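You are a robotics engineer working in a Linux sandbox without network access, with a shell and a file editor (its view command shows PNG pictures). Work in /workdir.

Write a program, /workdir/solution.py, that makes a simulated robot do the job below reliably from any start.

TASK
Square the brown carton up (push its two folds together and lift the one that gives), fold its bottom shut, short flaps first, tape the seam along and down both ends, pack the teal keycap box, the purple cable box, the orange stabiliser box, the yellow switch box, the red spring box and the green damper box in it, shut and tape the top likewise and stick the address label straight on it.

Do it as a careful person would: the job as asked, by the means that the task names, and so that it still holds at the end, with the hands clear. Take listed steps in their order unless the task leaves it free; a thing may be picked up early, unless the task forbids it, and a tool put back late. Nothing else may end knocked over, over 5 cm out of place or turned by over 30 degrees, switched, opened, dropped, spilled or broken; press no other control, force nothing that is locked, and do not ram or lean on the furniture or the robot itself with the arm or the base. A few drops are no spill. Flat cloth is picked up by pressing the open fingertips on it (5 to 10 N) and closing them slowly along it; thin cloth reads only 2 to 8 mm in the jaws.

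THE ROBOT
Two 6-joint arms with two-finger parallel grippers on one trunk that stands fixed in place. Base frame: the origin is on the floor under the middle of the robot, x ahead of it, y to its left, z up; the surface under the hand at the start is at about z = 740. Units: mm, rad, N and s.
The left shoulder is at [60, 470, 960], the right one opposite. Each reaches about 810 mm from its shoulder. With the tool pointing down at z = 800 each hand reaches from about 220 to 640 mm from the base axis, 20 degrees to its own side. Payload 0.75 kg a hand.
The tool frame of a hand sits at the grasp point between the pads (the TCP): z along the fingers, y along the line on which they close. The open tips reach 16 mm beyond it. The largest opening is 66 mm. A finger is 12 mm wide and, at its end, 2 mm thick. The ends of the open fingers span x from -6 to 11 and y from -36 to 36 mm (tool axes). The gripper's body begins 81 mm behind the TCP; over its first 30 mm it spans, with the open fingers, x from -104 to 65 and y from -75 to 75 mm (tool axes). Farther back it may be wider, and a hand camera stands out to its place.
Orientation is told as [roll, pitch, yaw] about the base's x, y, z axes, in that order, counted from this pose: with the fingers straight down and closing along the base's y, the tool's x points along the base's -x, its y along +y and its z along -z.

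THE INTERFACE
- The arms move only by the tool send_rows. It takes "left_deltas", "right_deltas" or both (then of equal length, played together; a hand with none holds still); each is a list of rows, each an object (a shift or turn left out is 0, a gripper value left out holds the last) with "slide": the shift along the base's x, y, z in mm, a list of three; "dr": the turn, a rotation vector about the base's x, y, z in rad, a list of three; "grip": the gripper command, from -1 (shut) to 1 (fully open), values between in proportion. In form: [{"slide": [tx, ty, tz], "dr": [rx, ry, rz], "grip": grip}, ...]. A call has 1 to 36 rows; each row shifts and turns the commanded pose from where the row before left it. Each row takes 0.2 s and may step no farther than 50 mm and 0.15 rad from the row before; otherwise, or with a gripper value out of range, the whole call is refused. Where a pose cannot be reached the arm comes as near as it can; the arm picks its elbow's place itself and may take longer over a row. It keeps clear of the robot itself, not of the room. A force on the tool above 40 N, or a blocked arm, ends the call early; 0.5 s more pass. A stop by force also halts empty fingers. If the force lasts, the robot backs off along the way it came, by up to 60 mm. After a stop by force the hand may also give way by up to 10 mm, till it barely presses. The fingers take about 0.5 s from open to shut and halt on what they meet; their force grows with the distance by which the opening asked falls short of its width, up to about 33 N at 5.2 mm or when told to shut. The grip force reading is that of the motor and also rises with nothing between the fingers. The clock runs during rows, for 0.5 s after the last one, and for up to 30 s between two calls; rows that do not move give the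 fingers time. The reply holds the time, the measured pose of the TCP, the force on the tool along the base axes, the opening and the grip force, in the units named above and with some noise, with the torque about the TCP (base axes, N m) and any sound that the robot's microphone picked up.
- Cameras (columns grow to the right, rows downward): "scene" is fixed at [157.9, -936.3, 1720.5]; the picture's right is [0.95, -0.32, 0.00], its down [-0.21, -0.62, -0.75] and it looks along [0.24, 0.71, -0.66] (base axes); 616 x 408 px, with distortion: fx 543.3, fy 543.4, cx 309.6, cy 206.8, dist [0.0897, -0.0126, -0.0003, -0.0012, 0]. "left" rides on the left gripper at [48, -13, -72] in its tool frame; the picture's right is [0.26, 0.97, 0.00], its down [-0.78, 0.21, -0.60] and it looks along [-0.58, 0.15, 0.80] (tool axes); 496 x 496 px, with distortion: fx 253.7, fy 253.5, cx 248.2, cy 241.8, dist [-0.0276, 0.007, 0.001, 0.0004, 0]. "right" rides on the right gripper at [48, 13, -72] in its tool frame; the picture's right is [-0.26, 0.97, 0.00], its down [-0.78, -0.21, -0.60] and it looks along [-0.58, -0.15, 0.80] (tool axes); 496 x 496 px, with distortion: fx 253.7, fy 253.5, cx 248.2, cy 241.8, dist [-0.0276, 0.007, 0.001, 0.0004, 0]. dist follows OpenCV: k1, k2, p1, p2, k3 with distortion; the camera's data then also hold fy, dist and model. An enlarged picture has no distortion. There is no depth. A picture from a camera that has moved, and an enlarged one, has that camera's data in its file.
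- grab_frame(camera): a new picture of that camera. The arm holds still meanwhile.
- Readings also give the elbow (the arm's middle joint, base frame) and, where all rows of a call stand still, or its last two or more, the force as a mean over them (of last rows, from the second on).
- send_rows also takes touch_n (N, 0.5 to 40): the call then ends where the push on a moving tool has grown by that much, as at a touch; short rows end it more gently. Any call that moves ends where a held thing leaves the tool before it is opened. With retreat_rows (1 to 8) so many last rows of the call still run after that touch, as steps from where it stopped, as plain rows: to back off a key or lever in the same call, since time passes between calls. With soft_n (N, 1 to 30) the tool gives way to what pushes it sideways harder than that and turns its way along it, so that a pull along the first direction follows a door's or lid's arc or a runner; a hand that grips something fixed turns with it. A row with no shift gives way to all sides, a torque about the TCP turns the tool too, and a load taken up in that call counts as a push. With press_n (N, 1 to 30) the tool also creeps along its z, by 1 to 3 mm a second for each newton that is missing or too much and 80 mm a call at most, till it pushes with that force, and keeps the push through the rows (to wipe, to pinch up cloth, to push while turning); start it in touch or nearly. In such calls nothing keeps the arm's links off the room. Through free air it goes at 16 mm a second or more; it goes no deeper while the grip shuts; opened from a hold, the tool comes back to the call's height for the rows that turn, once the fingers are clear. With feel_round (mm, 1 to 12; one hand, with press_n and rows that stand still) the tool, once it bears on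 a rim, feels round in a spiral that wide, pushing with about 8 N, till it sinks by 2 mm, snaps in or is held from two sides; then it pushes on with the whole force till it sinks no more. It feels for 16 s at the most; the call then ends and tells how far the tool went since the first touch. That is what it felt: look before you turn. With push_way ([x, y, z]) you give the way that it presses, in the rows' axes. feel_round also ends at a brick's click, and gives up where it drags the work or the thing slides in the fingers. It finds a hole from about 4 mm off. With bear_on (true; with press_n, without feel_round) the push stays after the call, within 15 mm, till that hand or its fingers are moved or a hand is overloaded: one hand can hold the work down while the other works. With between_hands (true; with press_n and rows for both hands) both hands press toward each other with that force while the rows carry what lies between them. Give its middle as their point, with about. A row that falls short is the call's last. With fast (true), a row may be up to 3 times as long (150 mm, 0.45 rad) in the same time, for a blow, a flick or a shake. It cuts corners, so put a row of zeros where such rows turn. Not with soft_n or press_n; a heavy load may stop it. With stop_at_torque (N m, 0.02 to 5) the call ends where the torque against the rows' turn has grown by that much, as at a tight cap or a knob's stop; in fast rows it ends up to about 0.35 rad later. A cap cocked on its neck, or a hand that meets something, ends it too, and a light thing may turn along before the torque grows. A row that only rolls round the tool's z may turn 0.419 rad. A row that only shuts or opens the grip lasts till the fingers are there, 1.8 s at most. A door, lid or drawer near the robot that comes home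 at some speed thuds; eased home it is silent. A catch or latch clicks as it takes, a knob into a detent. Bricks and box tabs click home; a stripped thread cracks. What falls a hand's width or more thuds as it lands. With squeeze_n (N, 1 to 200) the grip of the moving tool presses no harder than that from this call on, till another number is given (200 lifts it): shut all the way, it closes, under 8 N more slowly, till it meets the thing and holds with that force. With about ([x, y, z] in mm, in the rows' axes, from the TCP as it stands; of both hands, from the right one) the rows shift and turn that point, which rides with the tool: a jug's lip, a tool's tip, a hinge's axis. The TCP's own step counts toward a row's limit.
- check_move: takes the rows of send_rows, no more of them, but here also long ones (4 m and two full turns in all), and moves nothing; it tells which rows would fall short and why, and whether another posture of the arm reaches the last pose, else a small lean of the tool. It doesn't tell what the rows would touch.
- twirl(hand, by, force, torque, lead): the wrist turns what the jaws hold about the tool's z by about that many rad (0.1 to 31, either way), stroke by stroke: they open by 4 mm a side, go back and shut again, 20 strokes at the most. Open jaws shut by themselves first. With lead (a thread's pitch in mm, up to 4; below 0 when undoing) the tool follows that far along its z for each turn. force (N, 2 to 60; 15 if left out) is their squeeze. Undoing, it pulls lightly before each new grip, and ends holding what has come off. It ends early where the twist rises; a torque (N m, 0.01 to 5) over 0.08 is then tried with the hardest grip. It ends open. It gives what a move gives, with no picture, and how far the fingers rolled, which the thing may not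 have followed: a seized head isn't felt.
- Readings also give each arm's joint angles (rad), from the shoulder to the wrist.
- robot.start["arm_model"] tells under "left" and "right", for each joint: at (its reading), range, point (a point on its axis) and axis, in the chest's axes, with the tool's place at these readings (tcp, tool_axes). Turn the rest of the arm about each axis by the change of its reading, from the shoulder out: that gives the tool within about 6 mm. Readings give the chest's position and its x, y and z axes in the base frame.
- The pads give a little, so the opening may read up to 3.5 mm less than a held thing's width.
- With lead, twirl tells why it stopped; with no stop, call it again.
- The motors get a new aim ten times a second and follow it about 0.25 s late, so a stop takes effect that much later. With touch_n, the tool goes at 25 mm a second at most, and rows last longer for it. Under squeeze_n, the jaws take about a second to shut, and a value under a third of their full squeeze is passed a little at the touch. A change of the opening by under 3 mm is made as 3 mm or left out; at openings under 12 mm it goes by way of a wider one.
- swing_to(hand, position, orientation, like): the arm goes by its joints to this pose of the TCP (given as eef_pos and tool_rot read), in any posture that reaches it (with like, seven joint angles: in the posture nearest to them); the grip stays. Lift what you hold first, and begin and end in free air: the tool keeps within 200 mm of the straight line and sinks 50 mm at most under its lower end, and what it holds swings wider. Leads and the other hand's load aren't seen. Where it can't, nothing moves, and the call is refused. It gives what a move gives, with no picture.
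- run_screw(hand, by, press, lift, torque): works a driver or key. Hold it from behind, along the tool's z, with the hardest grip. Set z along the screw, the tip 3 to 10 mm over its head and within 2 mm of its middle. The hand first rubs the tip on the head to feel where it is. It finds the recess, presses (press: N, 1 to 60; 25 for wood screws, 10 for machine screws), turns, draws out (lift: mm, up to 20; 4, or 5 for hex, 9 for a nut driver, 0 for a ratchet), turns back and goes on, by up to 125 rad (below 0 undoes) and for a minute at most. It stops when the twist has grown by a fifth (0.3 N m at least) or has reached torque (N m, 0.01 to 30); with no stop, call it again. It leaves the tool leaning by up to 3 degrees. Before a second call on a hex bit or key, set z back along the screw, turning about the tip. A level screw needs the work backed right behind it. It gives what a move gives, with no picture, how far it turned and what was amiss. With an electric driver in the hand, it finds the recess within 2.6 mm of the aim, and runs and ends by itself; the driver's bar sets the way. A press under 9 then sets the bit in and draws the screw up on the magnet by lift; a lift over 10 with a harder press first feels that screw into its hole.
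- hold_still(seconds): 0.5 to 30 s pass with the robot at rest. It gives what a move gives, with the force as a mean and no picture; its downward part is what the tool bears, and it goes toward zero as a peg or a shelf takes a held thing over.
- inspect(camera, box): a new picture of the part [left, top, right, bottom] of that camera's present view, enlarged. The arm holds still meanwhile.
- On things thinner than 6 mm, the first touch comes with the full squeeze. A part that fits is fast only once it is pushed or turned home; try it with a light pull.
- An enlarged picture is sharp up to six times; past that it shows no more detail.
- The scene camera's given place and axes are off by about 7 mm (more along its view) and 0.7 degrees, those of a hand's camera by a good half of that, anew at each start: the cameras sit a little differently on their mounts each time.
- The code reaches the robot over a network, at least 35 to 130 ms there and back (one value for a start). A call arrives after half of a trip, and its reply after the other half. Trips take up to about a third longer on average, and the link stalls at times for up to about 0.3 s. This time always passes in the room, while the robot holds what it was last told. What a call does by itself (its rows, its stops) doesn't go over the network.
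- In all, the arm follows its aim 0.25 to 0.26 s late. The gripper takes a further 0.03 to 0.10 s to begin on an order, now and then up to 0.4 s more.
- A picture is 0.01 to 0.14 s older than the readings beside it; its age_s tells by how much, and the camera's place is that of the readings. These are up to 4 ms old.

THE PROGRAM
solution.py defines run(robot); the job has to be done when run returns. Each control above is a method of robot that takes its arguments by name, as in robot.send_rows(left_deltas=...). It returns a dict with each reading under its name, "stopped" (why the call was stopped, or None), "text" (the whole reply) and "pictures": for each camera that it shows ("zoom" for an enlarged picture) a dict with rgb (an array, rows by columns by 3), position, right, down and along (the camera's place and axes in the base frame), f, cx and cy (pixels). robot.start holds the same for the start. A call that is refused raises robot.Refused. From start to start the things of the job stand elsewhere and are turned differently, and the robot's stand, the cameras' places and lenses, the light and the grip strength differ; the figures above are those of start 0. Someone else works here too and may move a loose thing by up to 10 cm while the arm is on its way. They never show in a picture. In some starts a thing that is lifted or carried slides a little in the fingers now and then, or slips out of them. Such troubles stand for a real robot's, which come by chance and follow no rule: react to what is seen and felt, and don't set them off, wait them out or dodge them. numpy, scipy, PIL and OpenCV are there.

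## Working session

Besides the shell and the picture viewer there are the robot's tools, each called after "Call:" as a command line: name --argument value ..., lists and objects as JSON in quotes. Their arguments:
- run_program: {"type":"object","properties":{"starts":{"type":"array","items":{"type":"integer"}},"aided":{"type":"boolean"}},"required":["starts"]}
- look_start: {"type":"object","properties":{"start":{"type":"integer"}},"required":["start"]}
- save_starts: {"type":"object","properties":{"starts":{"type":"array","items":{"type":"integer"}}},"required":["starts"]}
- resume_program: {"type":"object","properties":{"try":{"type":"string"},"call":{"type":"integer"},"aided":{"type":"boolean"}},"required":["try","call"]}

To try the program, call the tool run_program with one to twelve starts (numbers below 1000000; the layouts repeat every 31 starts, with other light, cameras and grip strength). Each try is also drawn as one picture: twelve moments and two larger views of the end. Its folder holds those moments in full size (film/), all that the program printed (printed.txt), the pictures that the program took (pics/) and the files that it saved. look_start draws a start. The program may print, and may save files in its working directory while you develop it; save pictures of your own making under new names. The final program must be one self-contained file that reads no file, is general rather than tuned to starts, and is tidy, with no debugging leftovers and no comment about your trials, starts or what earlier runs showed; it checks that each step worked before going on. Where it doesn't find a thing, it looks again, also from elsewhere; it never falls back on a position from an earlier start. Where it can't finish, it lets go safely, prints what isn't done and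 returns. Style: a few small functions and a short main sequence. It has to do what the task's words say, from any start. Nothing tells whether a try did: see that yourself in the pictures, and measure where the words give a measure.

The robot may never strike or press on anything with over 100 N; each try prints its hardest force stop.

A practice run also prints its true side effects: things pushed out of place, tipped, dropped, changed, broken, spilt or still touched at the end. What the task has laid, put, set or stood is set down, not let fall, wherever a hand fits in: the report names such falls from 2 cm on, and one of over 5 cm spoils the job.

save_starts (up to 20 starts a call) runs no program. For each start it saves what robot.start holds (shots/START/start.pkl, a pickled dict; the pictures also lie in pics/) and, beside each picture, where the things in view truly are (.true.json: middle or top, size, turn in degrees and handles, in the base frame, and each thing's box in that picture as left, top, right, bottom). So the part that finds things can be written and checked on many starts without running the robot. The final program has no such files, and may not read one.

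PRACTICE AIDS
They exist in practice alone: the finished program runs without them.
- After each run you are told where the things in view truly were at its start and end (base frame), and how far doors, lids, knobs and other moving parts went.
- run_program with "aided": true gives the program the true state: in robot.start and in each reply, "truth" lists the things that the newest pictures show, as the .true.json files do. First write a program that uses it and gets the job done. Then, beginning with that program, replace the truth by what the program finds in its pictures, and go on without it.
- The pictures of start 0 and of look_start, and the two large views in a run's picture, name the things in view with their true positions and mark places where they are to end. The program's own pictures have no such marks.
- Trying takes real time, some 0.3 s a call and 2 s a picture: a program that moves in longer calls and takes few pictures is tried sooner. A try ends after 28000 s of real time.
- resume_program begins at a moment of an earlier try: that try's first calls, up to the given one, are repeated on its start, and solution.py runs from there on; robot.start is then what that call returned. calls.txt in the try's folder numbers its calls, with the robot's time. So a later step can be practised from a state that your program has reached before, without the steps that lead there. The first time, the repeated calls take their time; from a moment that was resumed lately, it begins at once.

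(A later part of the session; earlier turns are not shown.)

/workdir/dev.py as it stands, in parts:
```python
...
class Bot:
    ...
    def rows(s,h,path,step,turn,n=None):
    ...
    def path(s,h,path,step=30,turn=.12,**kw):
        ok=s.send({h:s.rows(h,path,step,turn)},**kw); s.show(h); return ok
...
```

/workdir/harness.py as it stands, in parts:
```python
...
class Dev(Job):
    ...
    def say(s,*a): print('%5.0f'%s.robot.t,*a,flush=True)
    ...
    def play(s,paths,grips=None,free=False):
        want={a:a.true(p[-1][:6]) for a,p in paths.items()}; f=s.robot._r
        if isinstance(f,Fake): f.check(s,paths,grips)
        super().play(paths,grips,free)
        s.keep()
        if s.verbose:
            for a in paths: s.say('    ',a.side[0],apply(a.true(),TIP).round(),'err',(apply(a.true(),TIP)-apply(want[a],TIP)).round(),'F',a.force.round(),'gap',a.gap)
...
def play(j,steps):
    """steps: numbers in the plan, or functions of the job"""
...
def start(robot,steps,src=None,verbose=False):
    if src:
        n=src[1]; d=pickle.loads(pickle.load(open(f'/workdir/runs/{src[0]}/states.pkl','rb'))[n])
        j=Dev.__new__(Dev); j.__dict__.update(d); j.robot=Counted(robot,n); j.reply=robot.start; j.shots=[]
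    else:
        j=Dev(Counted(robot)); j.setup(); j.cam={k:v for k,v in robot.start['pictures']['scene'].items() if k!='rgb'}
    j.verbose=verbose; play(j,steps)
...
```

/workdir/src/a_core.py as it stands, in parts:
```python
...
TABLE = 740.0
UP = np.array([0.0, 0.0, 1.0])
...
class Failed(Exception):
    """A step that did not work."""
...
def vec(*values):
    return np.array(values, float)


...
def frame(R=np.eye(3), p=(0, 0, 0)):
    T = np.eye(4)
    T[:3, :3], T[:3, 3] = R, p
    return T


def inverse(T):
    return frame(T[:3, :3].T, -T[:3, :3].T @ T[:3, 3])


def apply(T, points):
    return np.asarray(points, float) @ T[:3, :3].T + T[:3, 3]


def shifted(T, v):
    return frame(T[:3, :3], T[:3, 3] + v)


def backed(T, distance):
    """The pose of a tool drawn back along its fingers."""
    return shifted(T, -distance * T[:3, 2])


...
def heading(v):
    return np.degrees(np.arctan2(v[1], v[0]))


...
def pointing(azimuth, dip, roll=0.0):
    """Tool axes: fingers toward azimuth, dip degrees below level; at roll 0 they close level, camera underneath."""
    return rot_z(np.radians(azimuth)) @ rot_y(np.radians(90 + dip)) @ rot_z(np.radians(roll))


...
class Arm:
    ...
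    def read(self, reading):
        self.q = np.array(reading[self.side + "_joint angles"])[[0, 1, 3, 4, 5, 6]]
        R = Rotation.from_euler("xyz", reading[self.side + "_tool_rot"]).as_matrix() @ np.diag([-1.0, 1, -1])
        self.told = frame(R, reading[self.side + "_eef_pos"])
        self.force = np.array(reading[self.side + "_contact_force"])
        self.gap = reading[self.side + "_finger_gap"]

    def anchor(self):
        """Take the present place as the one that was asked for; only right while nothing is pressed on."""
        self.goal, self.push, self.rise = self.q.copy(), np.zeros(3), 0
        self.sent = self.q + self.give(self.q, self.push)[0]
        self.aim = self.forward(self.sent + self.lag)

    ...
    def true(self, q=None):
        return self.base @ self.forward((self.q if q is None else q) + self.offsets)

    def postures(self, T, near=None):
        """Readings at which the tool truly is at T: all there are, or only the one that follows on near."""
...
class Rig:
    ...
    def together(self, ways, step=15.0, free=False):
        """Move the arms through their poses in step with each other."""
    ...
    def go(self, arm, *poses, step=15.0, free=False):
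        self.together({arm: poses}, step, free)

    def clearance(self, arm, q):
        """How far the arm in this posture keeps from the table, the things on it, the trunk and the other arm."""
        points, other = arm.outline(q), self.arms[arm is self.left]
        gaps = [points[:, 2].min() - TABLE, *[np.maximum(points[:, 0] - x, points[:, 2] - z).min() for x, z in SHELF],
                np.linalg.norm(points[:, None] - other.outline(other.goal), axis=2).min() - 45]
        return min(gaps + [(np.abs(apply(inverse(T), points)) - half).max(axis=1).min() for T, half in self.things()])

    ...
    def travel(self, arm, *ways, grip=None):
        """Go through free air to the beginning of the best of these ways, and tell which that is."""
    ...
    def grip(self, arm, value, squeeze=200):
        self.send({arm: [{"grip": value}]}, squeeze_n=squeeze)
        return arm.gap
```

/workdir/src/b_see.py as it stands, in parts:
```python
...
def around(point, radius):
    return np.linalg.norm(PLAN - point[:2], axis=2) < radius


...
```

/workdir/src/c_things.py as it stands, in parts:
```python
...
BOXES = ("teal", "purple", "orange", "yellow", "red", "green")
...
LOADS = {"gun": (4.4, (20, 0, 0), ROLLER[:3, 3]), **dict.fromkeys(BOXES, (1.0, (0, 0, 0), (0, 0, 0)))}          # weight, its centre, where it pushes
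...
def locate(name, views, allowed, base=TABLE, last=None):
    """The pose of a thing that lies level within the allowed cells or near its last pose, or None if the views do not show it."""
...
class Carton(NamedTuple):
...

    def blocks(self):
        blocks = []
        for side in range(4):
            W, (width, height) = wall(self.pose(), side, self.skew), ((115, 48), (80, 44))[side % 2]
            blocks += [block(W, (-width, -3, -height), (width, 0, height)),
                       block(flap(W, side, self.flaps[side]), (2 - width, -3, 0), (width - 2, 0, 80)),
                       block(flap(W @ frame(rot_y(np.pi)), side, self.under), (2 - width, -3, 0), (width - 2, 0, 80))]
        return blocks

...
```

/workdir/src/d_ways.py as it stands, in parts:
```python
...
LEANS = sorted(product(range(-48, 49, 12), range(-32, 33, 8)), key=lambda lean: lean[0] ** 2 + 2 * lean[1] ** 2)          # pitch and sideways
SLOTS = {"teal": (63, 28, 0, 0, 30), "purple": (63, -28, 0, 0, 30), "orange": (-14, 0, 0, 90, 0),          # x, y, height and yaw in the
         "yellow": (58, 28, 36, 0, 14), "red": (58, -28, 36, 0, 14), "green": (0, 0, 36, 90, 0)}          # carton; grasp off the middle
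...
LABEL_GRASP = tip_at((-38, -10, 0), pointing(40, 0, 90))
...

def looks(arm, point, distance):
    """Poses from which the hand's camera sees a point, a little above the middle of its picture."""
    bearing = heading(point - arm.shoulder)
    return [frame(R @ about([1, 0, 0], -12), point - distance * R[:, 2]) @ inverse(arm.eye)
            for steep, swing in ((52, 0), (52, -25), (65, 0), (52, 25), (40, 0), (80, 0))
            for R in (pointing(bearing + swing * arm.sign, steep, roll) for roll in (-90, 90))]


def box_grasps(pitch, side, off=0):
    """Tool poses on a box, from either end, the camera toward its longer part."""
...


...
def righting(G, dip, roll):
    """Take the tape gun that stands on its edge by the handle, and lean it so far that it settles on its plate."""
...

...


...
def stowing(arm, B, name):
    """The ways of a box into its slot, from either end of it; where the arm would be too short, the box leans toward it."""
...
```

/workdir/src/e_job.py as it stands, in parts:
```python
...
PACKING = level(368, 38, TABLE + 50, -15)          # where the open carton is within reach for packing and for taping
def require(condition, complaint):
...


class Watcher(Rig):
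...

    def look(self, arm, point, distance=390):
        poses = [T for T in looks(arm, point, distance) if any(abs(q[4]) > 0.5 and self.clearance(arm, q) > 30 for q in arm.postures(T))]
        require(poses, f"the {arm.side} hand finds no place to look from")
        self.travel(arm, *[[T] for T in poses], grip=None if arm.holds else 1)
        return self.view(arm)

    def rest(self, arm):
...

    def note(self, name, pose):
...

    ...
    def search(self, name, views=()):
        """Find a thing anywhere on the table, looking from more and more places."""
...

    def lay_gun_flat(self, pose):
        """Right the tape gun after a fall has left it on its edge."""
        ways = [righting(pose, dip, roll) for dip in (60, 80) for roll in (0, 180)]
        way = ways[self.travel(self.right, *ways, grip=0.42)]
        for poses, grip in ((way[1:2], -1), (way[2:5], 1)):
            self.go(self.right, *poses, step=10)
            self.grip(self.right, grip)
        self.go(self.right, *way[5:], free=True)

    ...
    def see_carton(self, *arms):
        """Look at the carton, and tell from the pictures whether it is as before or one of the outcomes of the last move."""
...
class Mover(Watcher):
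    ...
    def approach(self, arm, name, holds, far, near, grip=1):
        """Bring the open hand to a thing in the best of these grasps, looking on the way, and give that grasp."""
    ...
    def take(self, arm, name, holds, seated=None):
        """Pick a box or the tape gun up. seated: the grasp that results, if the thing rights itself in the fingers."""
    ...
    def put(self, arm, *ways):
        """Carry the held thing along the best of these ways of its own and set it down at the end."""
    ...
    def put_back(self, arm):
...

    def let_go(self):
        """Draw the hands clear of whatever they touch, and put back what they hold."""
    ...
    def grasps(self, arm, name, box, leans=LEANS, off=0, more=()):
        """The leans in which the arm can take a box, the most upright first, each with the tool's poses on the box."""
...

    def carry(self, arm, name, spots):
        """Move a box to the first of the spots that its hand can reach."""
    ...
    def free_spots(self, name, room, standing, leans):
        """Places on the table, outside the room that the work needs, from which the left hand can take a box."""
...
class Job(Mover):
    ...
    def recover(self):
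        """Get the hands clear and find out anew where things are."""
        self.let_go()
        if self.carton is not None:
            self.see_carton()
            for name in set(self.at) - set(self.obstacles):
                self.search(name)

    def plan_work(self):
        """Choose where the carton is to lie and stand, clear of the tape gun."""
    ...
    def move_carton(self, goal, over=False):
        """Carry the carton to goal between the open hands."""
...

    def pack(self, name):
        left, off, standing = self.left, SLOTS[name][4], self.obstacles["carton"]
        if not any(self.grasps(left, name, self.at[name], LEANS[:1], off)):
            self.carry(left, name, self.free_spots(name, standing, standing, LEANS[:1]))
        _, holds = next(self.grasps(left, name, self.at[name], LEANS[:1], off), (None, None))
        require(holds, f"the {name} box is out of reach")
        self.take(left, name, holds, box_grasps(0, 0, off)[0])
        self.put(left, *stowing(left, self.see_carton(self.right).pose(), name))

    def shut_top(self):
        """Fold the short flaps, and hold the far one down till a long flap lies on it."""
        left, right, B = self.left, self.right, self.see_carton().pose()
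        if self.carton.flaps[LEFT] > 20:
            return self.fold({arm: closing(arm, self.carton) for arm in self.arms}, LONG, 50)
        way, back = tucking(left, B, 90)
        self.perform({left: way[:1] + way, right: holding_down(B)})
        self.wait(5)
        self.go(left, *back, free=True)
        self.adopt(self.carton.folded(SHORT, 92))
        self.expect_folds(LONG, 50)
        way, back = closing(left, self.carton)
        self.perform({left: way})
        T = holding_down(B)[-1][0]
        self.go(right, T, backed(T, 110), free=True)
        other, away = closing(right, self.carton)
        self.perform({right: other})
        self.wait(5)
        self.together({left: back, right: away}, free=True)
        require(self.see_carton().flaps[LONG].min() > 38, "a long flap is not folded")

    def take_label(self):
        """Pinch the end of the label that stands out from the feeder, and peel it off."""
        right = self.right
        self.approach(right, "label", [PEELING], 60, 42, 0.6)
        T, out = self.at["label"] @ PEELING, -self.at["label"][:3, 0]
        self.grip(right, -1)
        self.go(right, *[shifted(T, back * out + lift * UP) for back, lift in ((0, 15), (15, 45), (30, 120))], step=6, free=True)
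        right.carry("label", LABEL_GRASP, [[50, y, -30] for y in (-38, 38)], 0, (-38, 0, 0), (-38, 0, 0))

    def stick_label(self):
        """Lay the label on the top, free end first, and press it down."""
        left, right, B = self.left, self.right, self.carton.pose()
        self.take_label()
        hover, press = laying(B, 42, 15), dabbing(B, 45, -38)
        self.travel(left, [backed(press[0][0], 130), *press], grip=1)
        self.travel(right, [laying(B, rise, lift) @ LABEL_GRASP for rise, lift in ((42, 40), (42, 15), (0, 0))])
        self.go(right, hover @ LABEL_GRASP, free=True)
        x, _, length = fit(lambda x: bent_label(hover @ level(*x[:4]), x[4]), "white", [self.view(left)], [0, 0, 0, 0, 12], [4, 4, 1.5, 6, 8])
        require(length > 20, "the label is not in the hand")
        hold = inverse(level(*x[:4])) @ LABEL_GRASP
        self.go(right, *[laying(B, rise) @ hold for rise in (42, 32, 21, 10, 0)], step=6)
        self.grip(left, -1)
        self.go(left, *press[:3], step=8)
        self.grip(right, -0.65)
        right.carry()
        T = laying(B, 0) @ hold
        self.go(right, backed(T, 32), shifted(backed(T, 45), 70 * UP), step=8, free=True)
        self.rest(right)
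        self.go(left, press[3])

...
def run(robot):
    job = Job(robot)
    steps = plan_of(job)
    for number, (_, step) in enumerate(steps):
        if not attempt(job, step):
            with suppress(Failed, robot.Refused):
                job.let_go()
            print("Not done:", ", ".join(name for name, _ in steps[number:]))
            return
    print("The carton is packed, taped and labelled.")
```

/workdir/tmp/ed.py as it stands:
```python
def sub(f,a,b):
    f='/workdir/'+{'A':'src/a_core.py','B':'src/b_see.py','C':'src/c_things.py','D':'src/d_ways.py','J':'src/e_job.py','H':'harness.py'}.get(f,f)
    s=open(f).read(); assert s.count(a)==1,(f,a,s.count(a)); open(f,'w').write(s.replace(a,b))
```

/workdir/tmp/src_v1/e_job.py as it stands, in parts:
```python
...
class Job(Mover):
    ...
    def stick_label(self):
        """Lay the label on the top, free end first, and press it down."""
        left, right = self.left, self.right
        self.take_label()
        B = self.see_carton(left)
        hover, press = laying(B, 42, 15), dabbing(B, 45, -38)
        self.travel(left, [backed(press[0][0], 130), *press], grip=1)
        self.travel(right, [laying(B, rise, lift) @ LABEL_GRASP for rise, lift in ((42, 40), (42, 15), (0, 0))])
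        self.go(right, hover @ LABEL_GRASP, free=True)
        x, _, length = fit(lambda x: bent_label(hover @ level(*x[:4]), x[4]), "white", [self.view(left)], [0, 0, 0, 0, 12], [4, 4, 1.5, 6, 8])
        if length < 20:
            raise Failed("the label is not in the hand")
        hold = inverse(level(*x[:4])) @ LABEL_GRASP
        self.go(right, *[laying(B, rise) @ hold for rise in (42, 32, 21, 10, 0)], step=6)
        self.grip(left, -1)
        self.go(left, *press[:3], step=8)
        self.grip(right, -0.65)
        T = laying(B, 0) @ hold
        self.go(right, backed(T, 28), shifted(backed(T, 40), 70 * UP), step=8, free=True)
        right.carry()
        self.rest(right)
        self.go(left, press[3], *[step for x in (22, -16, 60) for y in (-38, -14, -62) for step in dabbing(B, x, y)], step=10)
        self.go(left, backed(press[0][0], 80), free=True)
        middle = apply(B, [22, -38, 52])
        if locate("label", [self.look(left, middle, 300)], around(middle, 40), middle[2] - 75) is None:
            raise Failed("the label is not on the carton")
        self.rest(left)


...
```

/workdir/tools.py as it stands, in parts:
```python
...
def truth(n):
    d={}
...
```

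Call:
resume_program --try "092_start18" --call 189 --aided true

```text
start 18: the program ran to its end; ended at 639 s after 89 calls; force stops 7, the hardest at 40 N; side effects: none; picture: runs/096_start18/film.png
truly, at the start (base frame, mm): brown carton middle [426.0, -24.0, 742.0], turned -101.0 degrees; teal keycap box middle [305.0, 229.0, 758.0], turned -162.0 degrees; brown carton inside top [384.0, -16.0, 823.0], turned -101.0 degrees; purple cable box middle [423.0, 200.0, 758.0], turned -156.0 degrees; orange stabiliser box middle [627.0, -110.0, 758.0], turned -27.0 degrees; yellow switch box middle [634.0, 213.0, 758.0], turned 19.0 degrees; red spring box middle [604.0, 334.0, 758.0], turned 84.0 degrees; green damper box middle [538.0, 241.0, 758.0], turned 18.0 degrees; address label middle [486.0, -563.0, 815.0], turned -89.0 degrees; brown carton back bottom flap middle [308.0, -164.0, 751.0], turned to 0.0 degrees (shut 90.0, open 0.0); brown carton back wall middle [395.0, -181.0, 751.0], turned to 178.0 degrees (shut 90.0, open 0.0); brown carton right bottom flap middle [305.0, -199.0, 745.0], turned to -0.0 degrees (shut 90.0, open 0.0); brown carton right wall middle [388.0, -216.0, 745.0], turned to 2.0 degrees (shut 90.0, open 0.0); brown carton left bottom flap middle [349.0, 27.0, 748.0], turned to 0.0 degrees (shut 90.0, open 0.0); brown carton front bottom flap middle [339.0, -7.0, 742.0], turned to 0.0 degrees (shut 90.0, open 0.0); brown carton left wall middle [433.0, 10.0, 748.0], turned to 2.0 degrees (shut 90.0, open 0.0)
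truly, at the end (base frame, mm): brown carton middle [350.0, -97.0, 869.0], turned -22.0 degrees; brown carton inside top [380.0, -21.0, 911.0], turned -22.0 degrees; yellow switch box middle [634.0, 213.0, 758.0], turned 19.0 degrees; red spring box middle [604.0, 334.0, 758.0], turned 84.0 degrees; green damper box middle [538.0, 241.0, 758.0], turned 18.0 degrees; address label middle [486.0, -563.0, 815.0], turned -89.0 degrees; label feeder middle [512.0, -563.0, 777.0], turned -89.0 degrees; blue tape gun middle [537.0, -452.0, 769.0], turned 6.0 degrees; brown carton left bottom flap middle [312.0, 5.0, 913.0], turned to 90.0 degrees (shut 90.0, open 0.0); brown carton back bottom flap middle [402.0, 15.0, 917.0], turned to 90.3 degrees (shut 90.0, open 0.0); brown carton left wall middle [275.0, 22.0, 869.0], turned to 87.6 degrees (shut 90.0, open 0.0); brown carton front bottom flap middle [365.0, -59.0, 917.0], turned to 90.3 degrees (shut 90.0, open 0.0); brown carton back wall middle [417.0, 52.0, 869.0], turned to 92.4 degrees (shut 90.0, open 0.0); brown carton right bottom flap middle [454.0, -49.0, 913.0], turned to 90.0 degrees (shut 90.0, open 0.0); brown carton left top flap middle [275.0, 22.0, 784.0], turned to -0.0 degrees (shut 90.0, open 0.0); brown carton back top flap middle [417.0, 52.0, 780.0], turned to 1.0 degrees (shut 90.0, open 0.0)
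truly, parts that move: brown carton back bottom flap turns from 90 (shut) to 0 (open) degrees: 0 at the start, 0 to 90.3 on the way, 90.3 at the end; brown carton back wall turns from 90 (shut) to 0 (open) degrees: 178 at the start, 92.4 to 178 on the way, 92.4 at the end; brown carton right bottom flap turns from 90 (shut) to 0 (open) degrees: -0 at the start, -0 to 90 on the way, 90 at the end; brown carton right wall turns from 90 (shut) to 0 (open) degrees: 2 at the start, 2 to 87.6 on the way, 87.6 at the end; brown carton left bottom flap turns from 90 (shut) to 0 (open) degrees: 0 at the start, 0 to 90 on the way, 90 at the end; brown carton front bottom flap turns from 90 (shut) to 0 (open) degrees: 0 at the start, 0 to 90.3 on the way, 90.3 at the end; brown carton left wall turns from 90 (shut) to 0 (open) degrees: 2 at the start, 2 to 87.6 on the way, 87.6 at the end; brown carton left top flap turns from 90 (shut) to 0 (open) degrees: -0 at the start, -0 to -0 on the way, -0 at the end
 limit at 40 N (the readings are from after the stop)
  549   carton [381. -23. 870. -22.] skew 88 [90. 92. 90. 92.] [0.75] | err [ 1.3  -2.11  0.57] [-0.05 -0.06 -0.22] skew 88 bb90 fb90 lb90 rb90
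  560    >> 233 stopped in row 6 (right hand): the force on the tool passed its limit at 40 N (the readings are from after the stop); the commande
  560 MISHAP at call 233 approach:147 < take:153 < return_gun:436
Mishap: stopped in row 6 (right hand): the force on the tool passed its limit at 40 N (the readings are from after the stop)
  568   carton [382. -22. 870. -22.] skew 88 [90. 92. 90. 92.] [0.77] | err [ 1.19 -1.36  0.59] [-0.01 -0.   -0.19] skew 88 bb90 fb90 lb90 rb90
  579    >> 244 stopped in row 5 (right hand): the force on the tool passed its limit at 40 N (the readings are from after the stop); the commande
  579 MISHAP at call 244 approach:147 < take:153 < return_gun:436
Mishap: stopped in row 5 (right hand): the force on the tool passed its limit at 40 N (the readings are from after the stop)
  587   carton [382. -22. 870. -22.] skew 88 [90. 92. 90. 92.] [0.76] | err [ 1.46 -1.76  0.65] [-0.05 -0.06 -0.17] skew 88 bb90 fb90 lb90 rb90
  598    >> 255 stopped in row 5 (right hand): the force on the tool passed its limit at 40 N (the readings are from after the stop); the commande
  598 MISHAP at call 255 approach:147 < take:153 < return_gun:436
Mishap: stopped in row 5 (right hand): the force on the tool passed its limit at 40 N (the readings are from after the stop)
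  606   carton [382. -23. 870. -22.] skew 88 [90. 92. 90. 92.] [0.76] | err [ 1.4  -1.73  0.54] [-0.01 -0.   -0.26] skew 88 bb90 fb90 lb90 rb90
  617    >> 266 stopped in row 5 (right hand): the force on the tool passed its limit at 40 N (the readings are from after the stop); the commande
  617 MISHAP at call 266 approach:147 < take:153 < return_gun:436
Mishap: stopped in row 5 (right hand): the force on the tool passed its limit at 40 N (the readings are from after the stop)
  625   carton [382. -23. 869. -22.] skew 88 [90. 92. 90. 92.] [0.76] | err [ 1.38 -1.87  0.45] [-0.05 -0.06 -0.18] skew 88 bb90 fb90 lb90 rb90
  636    >> 277 stopped in row 5 (right hand): the force on the tool passed its limit at 40 N (the readings are from after the stop); the commande
  636 MISHAP at call 277 approach:147 < take:153 < return_gun:436
Mishap: stopped in row 5 (right hand): the force on the tool passed its limit at 40 N (the readings are from after the stop)
  636 GAVE UP put the tape gun back
```

```bash
cd /workdir/tmp; python3 - <<'E'
from ed import sub
sub('A','def together(self, ways, step=15.0, free=False):','def together(self, ways, step=15.0, free=False, grips=None):')
sub('A','self.play({arm: path[1:] for arm, path in paths.items()}, free=free)','self.play({arm: path[1:] for arm, path in paths.items()}, grips, free)')
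sub('A','''    def go(self, arm, *poses, step=15.0, free=False):
        self.together({arm: poses}, step, free)''','''    def go(self, arm, *poses, step=15.0, free=False, grip=None):
        self.together({arm: poses}, step, free, {arm: grip})''')
sub('A','''                rows[arm][0]["grip"] = grip
''','''                if grip is not None:
                    rows[arm][0]["grip"] = grip
''')
sub('A','None if grip is None else {arm: grip}, free=True)','{arm: grip}, free=True)')
sub('J','def approach(self, arm, name, holds, far, near, grip=1):','def approach(self, arm, name, holds, far, near, opening):')
sub('J','hold = holds[self.travel(arm, *ways, grip=grip)]','hold = holds[self.travel(arm, *ways, grip=1)]')
sub('J','self.go(arm, self.at[name] @ hold, step=10)','self.go(arm, self.at[name] @ hold, step=10, grip=opening)')
sub('J','''        far, near, squeeze, least, most = (100, 50, 200, 17, 27) if name == "gun" else (60, 36, 20, 30, 62)
        hold = self.approach(arm, name, holds, far, near)
''','''        far, near, opening, squeeze, least, most = (100, 50, 0.3, 200, 17, 27) if name == "gun" else (60, 36, 1, 20, 30, 62)
        hold = self.approach(arm, name, holds, far, near, opening)
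''')
sub('J','''        self.grip(arm, 0.6)
''','''        self.grip(arm, 0.2 if name == "gun" else 0.6)
''')
sub('D','def righting(G, dip, roll):','def righting(G, home, dip, roll):')
sub('D','''    """Take the tape gun that stands on its edge by the handle, and lean it so far that it settles on its plate."""
    def at(lean, lift):
        return G @ frame(''','''    """Take the tape gun that stands on its edge by the handle, and lean it over its place till it settles on its plate."""
    def at(lean, lift):
        return shifted(G, (home - G)[:3, 3] * [1, 1, 0] * (lean > 0)) @ frame(''')
sub('D','at(0, 40), at(55, 50), at(55, 24)','at(0, 70), at(55, 70), at(55, 24)')
sub('J','righting(pose, dip, roll)','righting(pose, self.homes.get("gun", pose), dip, roll)')
E
```

```text
(no output)
```

Call:
resume_program --try "092_start18" --call 189 --aided true

```text
start 18: the program ran to its end; ended at 537 s after 31 calls; force stops 0; side effects: none; picture: runs/097_start18/film.png
truly, at the start (base frame, mm): brown carton middle [426.0, -24.0, 742.0], turned -101.0 degrees; teal keycap box middle [305.0, 229.0, 758.0], turned -162.0 degrees; brown carton inside top [384.0, -16.0, 823.0], turned -101.0 degrees; purple cable box middle [423.0, 200.0, 758.0], turned -156.0 degrees; orange stabiliser box middle [627.0, -110.0, 758.0], turned -27.0 degrees; yellow switch box middle [634.0, 213.0, 758.0], turned 19.0 degrees; red spring box middle [604.0, 334.0, 758.0], turned 84.0 degrees; green damper box middle [538.0, 241.0, 758.0], turned 18.0 degrees; address label middle [486.0, -563.0, 815.0], turned -89.0 degrees; brown carton back bottom flap middle [308.0, -164.0, 751.0], turned to 0.0 degrees (shut 90.0, open 0.0); brown carton back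 wall middle [395.0, -181.0, 751.0], turned to 178.0 degrees (shut 90.0, open 0.0); brown carton right bottom flap middle [305.0, -199.0, 745.0], turned to -0.0 degrees (shut 90.0, open 0.0); brown carton right wall middle [388.0, -216.0, 745.0], turned to 2.0 degrees (shut 90.0, open 0.0); brown carton left bottom flap middle [349.0, 27.0, 748.0], turned to 0.0 degrees (shut 90.0, open 0.0); brown carton front bottom flap middle [339.0, -7.0, 742.0], turned to 0.0 degrees (shut 90.0, open 0.0); brown carton left wall middle [433.0, 10.0, 748.0], turned to 2.0 degrees (shut 90.0, open 0.0)
truly, at the end (base frame, mm): brown carton middle [350.0, -97.0, 869.0], turned -22.0 degrees; brown carton inside top [380.0, -21.0, 911.0], turned -22.0 degrees; purple cable box middle [290.0, 274.0, 758.0], turned 133.0 degrees; orange stabiliser box middle [466.0, 339.0, 758.0], turned 0.0 degrees; yellow switch box middle [634.0, 213.0, 758.0], turned 19.0 degrees; red spring box middle [604.0, 334.0, 758.0], turned 84.0 degrees; green damper box middle [538.0, 241.0, 758.0], turned 18.0 degrees; address label middle [486.0, -563.0, 815.0], turned -89.0 degrees; blue tape gun middle [456.0, -407.0, 769.0], turned -4.0 degrees; label feeder middle [511.0, -563.0, 777.0], turned -89.0 degrees; brown carton left bottom flap middle [312.0, 5.0, 913.0], turned to 90.0 degrees (shut 90.0, open 0.0); brown carton back bottom flap middle [402.0, 15.0, 917.0], turned to 90.3 degrees (shut 90.0, open 0.0); brown carton left wall middle [275.0, 22.0, 869.0], turned to 87.6 degrees (shut 90.0, open 0.0); brown carton front bottom flap middle [365.0, -59.0, 917.0], turned to 90.3 degrees (shut 90.0, open 0.0); brown carton back wall middle [417.0, 52.0, 869.0], turned to 92.4 degrees (shut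 90.0, open 0.0); brown carton right bottom flap middle [454.0, -49.0, 913.0], turned to 90.0 degrees (shut 90.0, open 0.0)
truly, parts that move: brown carton back bottom flap turns from 90 (shut) to 0 (open) degrees: 0 at the start, 0 to 90.3 on the way, 90.3 at the end; brown carton back wall turns from 90 (shut) to 0 (open) degrees: 178 at the start, 92.4 to 178 on the way, 92.4 at the end; brown carton right bottom flap turns from 90 (shut) to 0 (open) degrees: -0 at the start, -0 to 90 on the way, 90 at the end; brown carton right wall turns from 90 (shut) to 0 (open) degrees: 2 at the start, 2 to 87.6 on the way, 87.6 at the end; brown carton left bottom flap turns from 90 (shut) to 0 (open) degrees: 0 at the start, 0 to 90 on the way, 90 at the end; brown carton front bottom flap turns from 90 (shut) to 0 (open) degrees: 0 at the start, 0 to 90.3 on the way, 90.3 at the end; brown carton left wall turns from 90 (shut) to 0 (open) degrees: 2 at the start, 2 to 87.6 on the way, 87.6 at the end; brown carton left top flap turns from 90 (shut) to 0 (open) degrees: -0 at the start, -0 to -0 on the way, -0 at the end
  482   carton [382. -22. 870. -22.] skew 88 [90. 92. 90. 92.] [0.76] | err [ 1.2  -1.53  0.72] [-0.01 -0.   -0.22] skew 88 bb90 fb90 lb90 rb90
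  537 == 8 put the tape gun back done at call 219
  537 END
```

```bash
cd /workdir/tmp; python3 - <<'E'
from ed import sub
sub('D','def looks(arm, point, distance):','def looks(arm, point, distance, steeper):')
sub('D','pointing(bearing + swing * arm.sign, steep, roll)','pointing(bearing + swing * arm.sign, steep + steeper, roll)')
sub('J','''    def look(self, arm, point, distance=390):
        poses = [T for T in looks(arm, point, distance) if any(abs(q[4]) > 0.5 and self.clearance(arm, q) > 30 for q in arm.postures(T))]
''','''    def look(self, arm, point, distance=390, steeper=0):
        poses = [T for T in looks(arm, point, distance, steeper)
                 if any(abs(q[4]) > 0.5 and self.clearance(arm, q) > 30 for q in arm.postures(T))]
''')
sub('J','''    def lay_gun_flat(self, pose):''','''    def search_carton(self, name):
        """Whether a lost box has fallen into the open carton."""
        middle = self.carton.pose()[:3, 3]
        pose = locate(name, [self.look(self.left, middle, 300, 28)], around(middle, 105), TABLE + 25)
        if pose is not None and self.carton.contains(pose):
            self.note(name, pose)
        return name in self.obstacles

    def lay_gun_flat(self, pose):''')
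sub('C','''    def blocks(self):''','''    def contains(self, T):
        return bool(self.under) and (np.abs(apply(inverse(self.pose()), T[:3, 3])[:2]) < [115, 80]).all()

    def blocks(self):''')
sub('J','''                self.search(name)

    def plan_work''','''                if not (name in BOXES and self.carton.under and self.search_carton(name)):
                    self.search(name)

    def plan_work''')
sub('J','''        hold = self.approach(arm, name, holds, far, near, opening)
''','''        if self.carton.contains(self.at[name]):
            far, opening = 150, 0.75
        hold = self.approach(arm, name, holds, far, near, opening)
''')
s=open('/workdir/src/e_job.py').read(); a=s[s.index('    def pack(self'):s.index('    def shut_top')]
sub('J',a,'''    def pack(self, name):
        left, (x, y, height, yaw, off), standing = self.left, SLOTS[name], self.obstacles["carton"]
        if self.carton.contains(self.at[name]):
            inside = inverse(self.carton.pose()) @ self.at[name]
            if np.linalg.norm(inside[:3, 3] - [x, y, height - 25]) < 12 and abs(np.sin(np.radians(heading(inside[:3, 0]) - yaw))) < 0.2:
                return
            holds = [min(box_grasps(0, 0, off), key=lambda H: np.abs(apply(inside @ H, [-20, 0, 0])[0]))]
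        else:
            if not any(self.grasps(left, name, self.at[name], LEANS[:1], off)):
                self.carry(left, name, self.free_spots(name, standing, standing, LEANS[:1]))
            _, holds = next(self.grasps(left, name, self.at[name], LEANS[:1], off), (None, None))
            require(holds, f"the {name} box is out of reach")
        self.take(left, name, holds, box_grasps(0, 0, off)[0])
        self.put(left, *stowing(left, self.see_carton(self.right).pose(), name))

''')
E
grep -n "def put_back" -A20 ../src/e_job.py
```

```text
190:    def put_back(self, arm):
191-        self.put(arm, *(lowering(self.homes["gun"], (0, -10, 10)) if arm.holds == "gun" else lowering(self.at[arm.holds])))
192-
193-    def let_go(self):
194-        """Draw the hands clear of whatever they touch, and put back what they hold."""
195-        for arm in self.arms:
196-            if arm.holds not in LOADS or arm.gap < 17:
197-                if arm.holds or 0.8 < arm.gap < 40:
198-                    self.grip(arm, arm.gap / 33 - 0.4)
199-                arm.carry()
200-                arm.anchor()
201-                if self.clearance(arm, arm.q) < 25:
202-                    T = shifted(backed(arm.true(), 45), 5 * UP)
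203-                    self.go(arm, T, shifted(T, 70 * UP), free=True)
204-        for arm in self.arms:
205-            if arm.holds:
206-                self.rest(self.arms[arm is self.left])
207-                self.put_back(arm)
208-
209-    def can_hold(self, arm, name, T, more=()):
210-        """Whether the open hand can be at T, with nothing but the named thing near it."""
```

```bash
cd /workdir/tmp; python3 - <<'E'
from ed import sub
s=open('/workdir/src/e_job.py').read(); a=s[s.index('    def let_go(self'):s.index('    def can_hold')]
sub('J',a,'''    def let_go(self):
        """Draw the hands clear of whatever they touch, and put back a box or the gun that they hold."""
        for arm in self.arms:
            if arm.holds in LOADS and arm.gap < 17:
                arm.carry()
            if not arm.holds and 0.8 < arm.gap < 40:
                self.grip(arm, arm.gap / 33 - 0.4)
            arm.anchor()
            if self.clearance(arm, arm.q) < 25:
                T = shifted(backed(arm.true(), 45), 5 * UP)
                with suppress(Failed):
                    self.go(arm, T, shifted(T, 70 * UP), free=True)
        for arm in self.arms:
            if arm.holds in LOADS:
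                self.rest(self.arms[arm is self.left])
                self.put_back(arm)

''')
sub('J','''        self.go(right, *[shifted(T, back * out + lift * UP) for back, lift in ((0, 15), (15, 45), (30, 120))], step=6, free=True)
        right.carry("label", LABEL_GRASP, [[50, y, -30] for y in (-38, 38)], 0, (-38, 0, 0), (-38, 0, 0))
''','''        right.carry("label", LABEL_GRASP, [[50, y, -30] for y in (-38, 38)], 0, (-38, 0, 0), (-38, 0, 0))
        self.go(right, *[shifted(T, back * out + lift * UP) for back, lift in ((0, 15), (15, 45), (30, 120))], step=6, free=True)
''')
sub('J','''        self.take_label()
''','''        if not right.holds:
            self.take_label()
''')
sub('J','''        require(length > 20, "the label is not in the hand")
''','''        if length < 20:
            right.carry()
            raise Failed("the label is not in the hand")
''')
sub('J','''                job.let_go()
            print("Not done''','''                job.let_go()
                job.grip(job.right, 1)
            print("Not done''')
E
cd ..; python3 harness.py 2,7 2>&1 | grep -v "done at call" | grep -v '  !' | cut -c1-200
cat > solution.py <<'E'
import sys; sys.path.insert(0,'/workdir')
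from harness import *
def board(j):
    j.travel(j.left,*[[T] for T in looks(j.left,vec(700,0,800),330,-12) if j.left.postures(T)],grip=1); j.robot.inspect(camera='left',box=[0,0,495,495]); j.say('board at',j.robot.n)
def dropper(j):
    seat=Dev.seat; todo={'purple','red'}
    def s(self,arm):
        if arm.holds in todo and self.carton.under:
            todo.discard(arm.holds); self.grip(arm,1); self.grip(arm,-1); raise Failed('dropped on purpose')
        seat(self,arm)
    Dev.seat=s
def shove(j):
    j.move_carton(shifted(PACKING,vec(5,35,0)))
def run(robot):
    t={x['name']:x for x in robot.start['truth']}['brown carton']['centre']; print(t)
    import tools
    n=min(range(31),key=lambda n:np.linalg.norm(np.array(tools.truth(n)['brown carton']['centre'])-t)); print('layout',n)
    start(robot,[0,board,*range(1,11),dropper,*range(11,18),shove,*range(18,22)] if n==2 else list(range(22)))
E
```

```text
--- start 2
  113   feel right 3.0
  955 END
--- start 7
   90   feel right 3.0
  941 END
```

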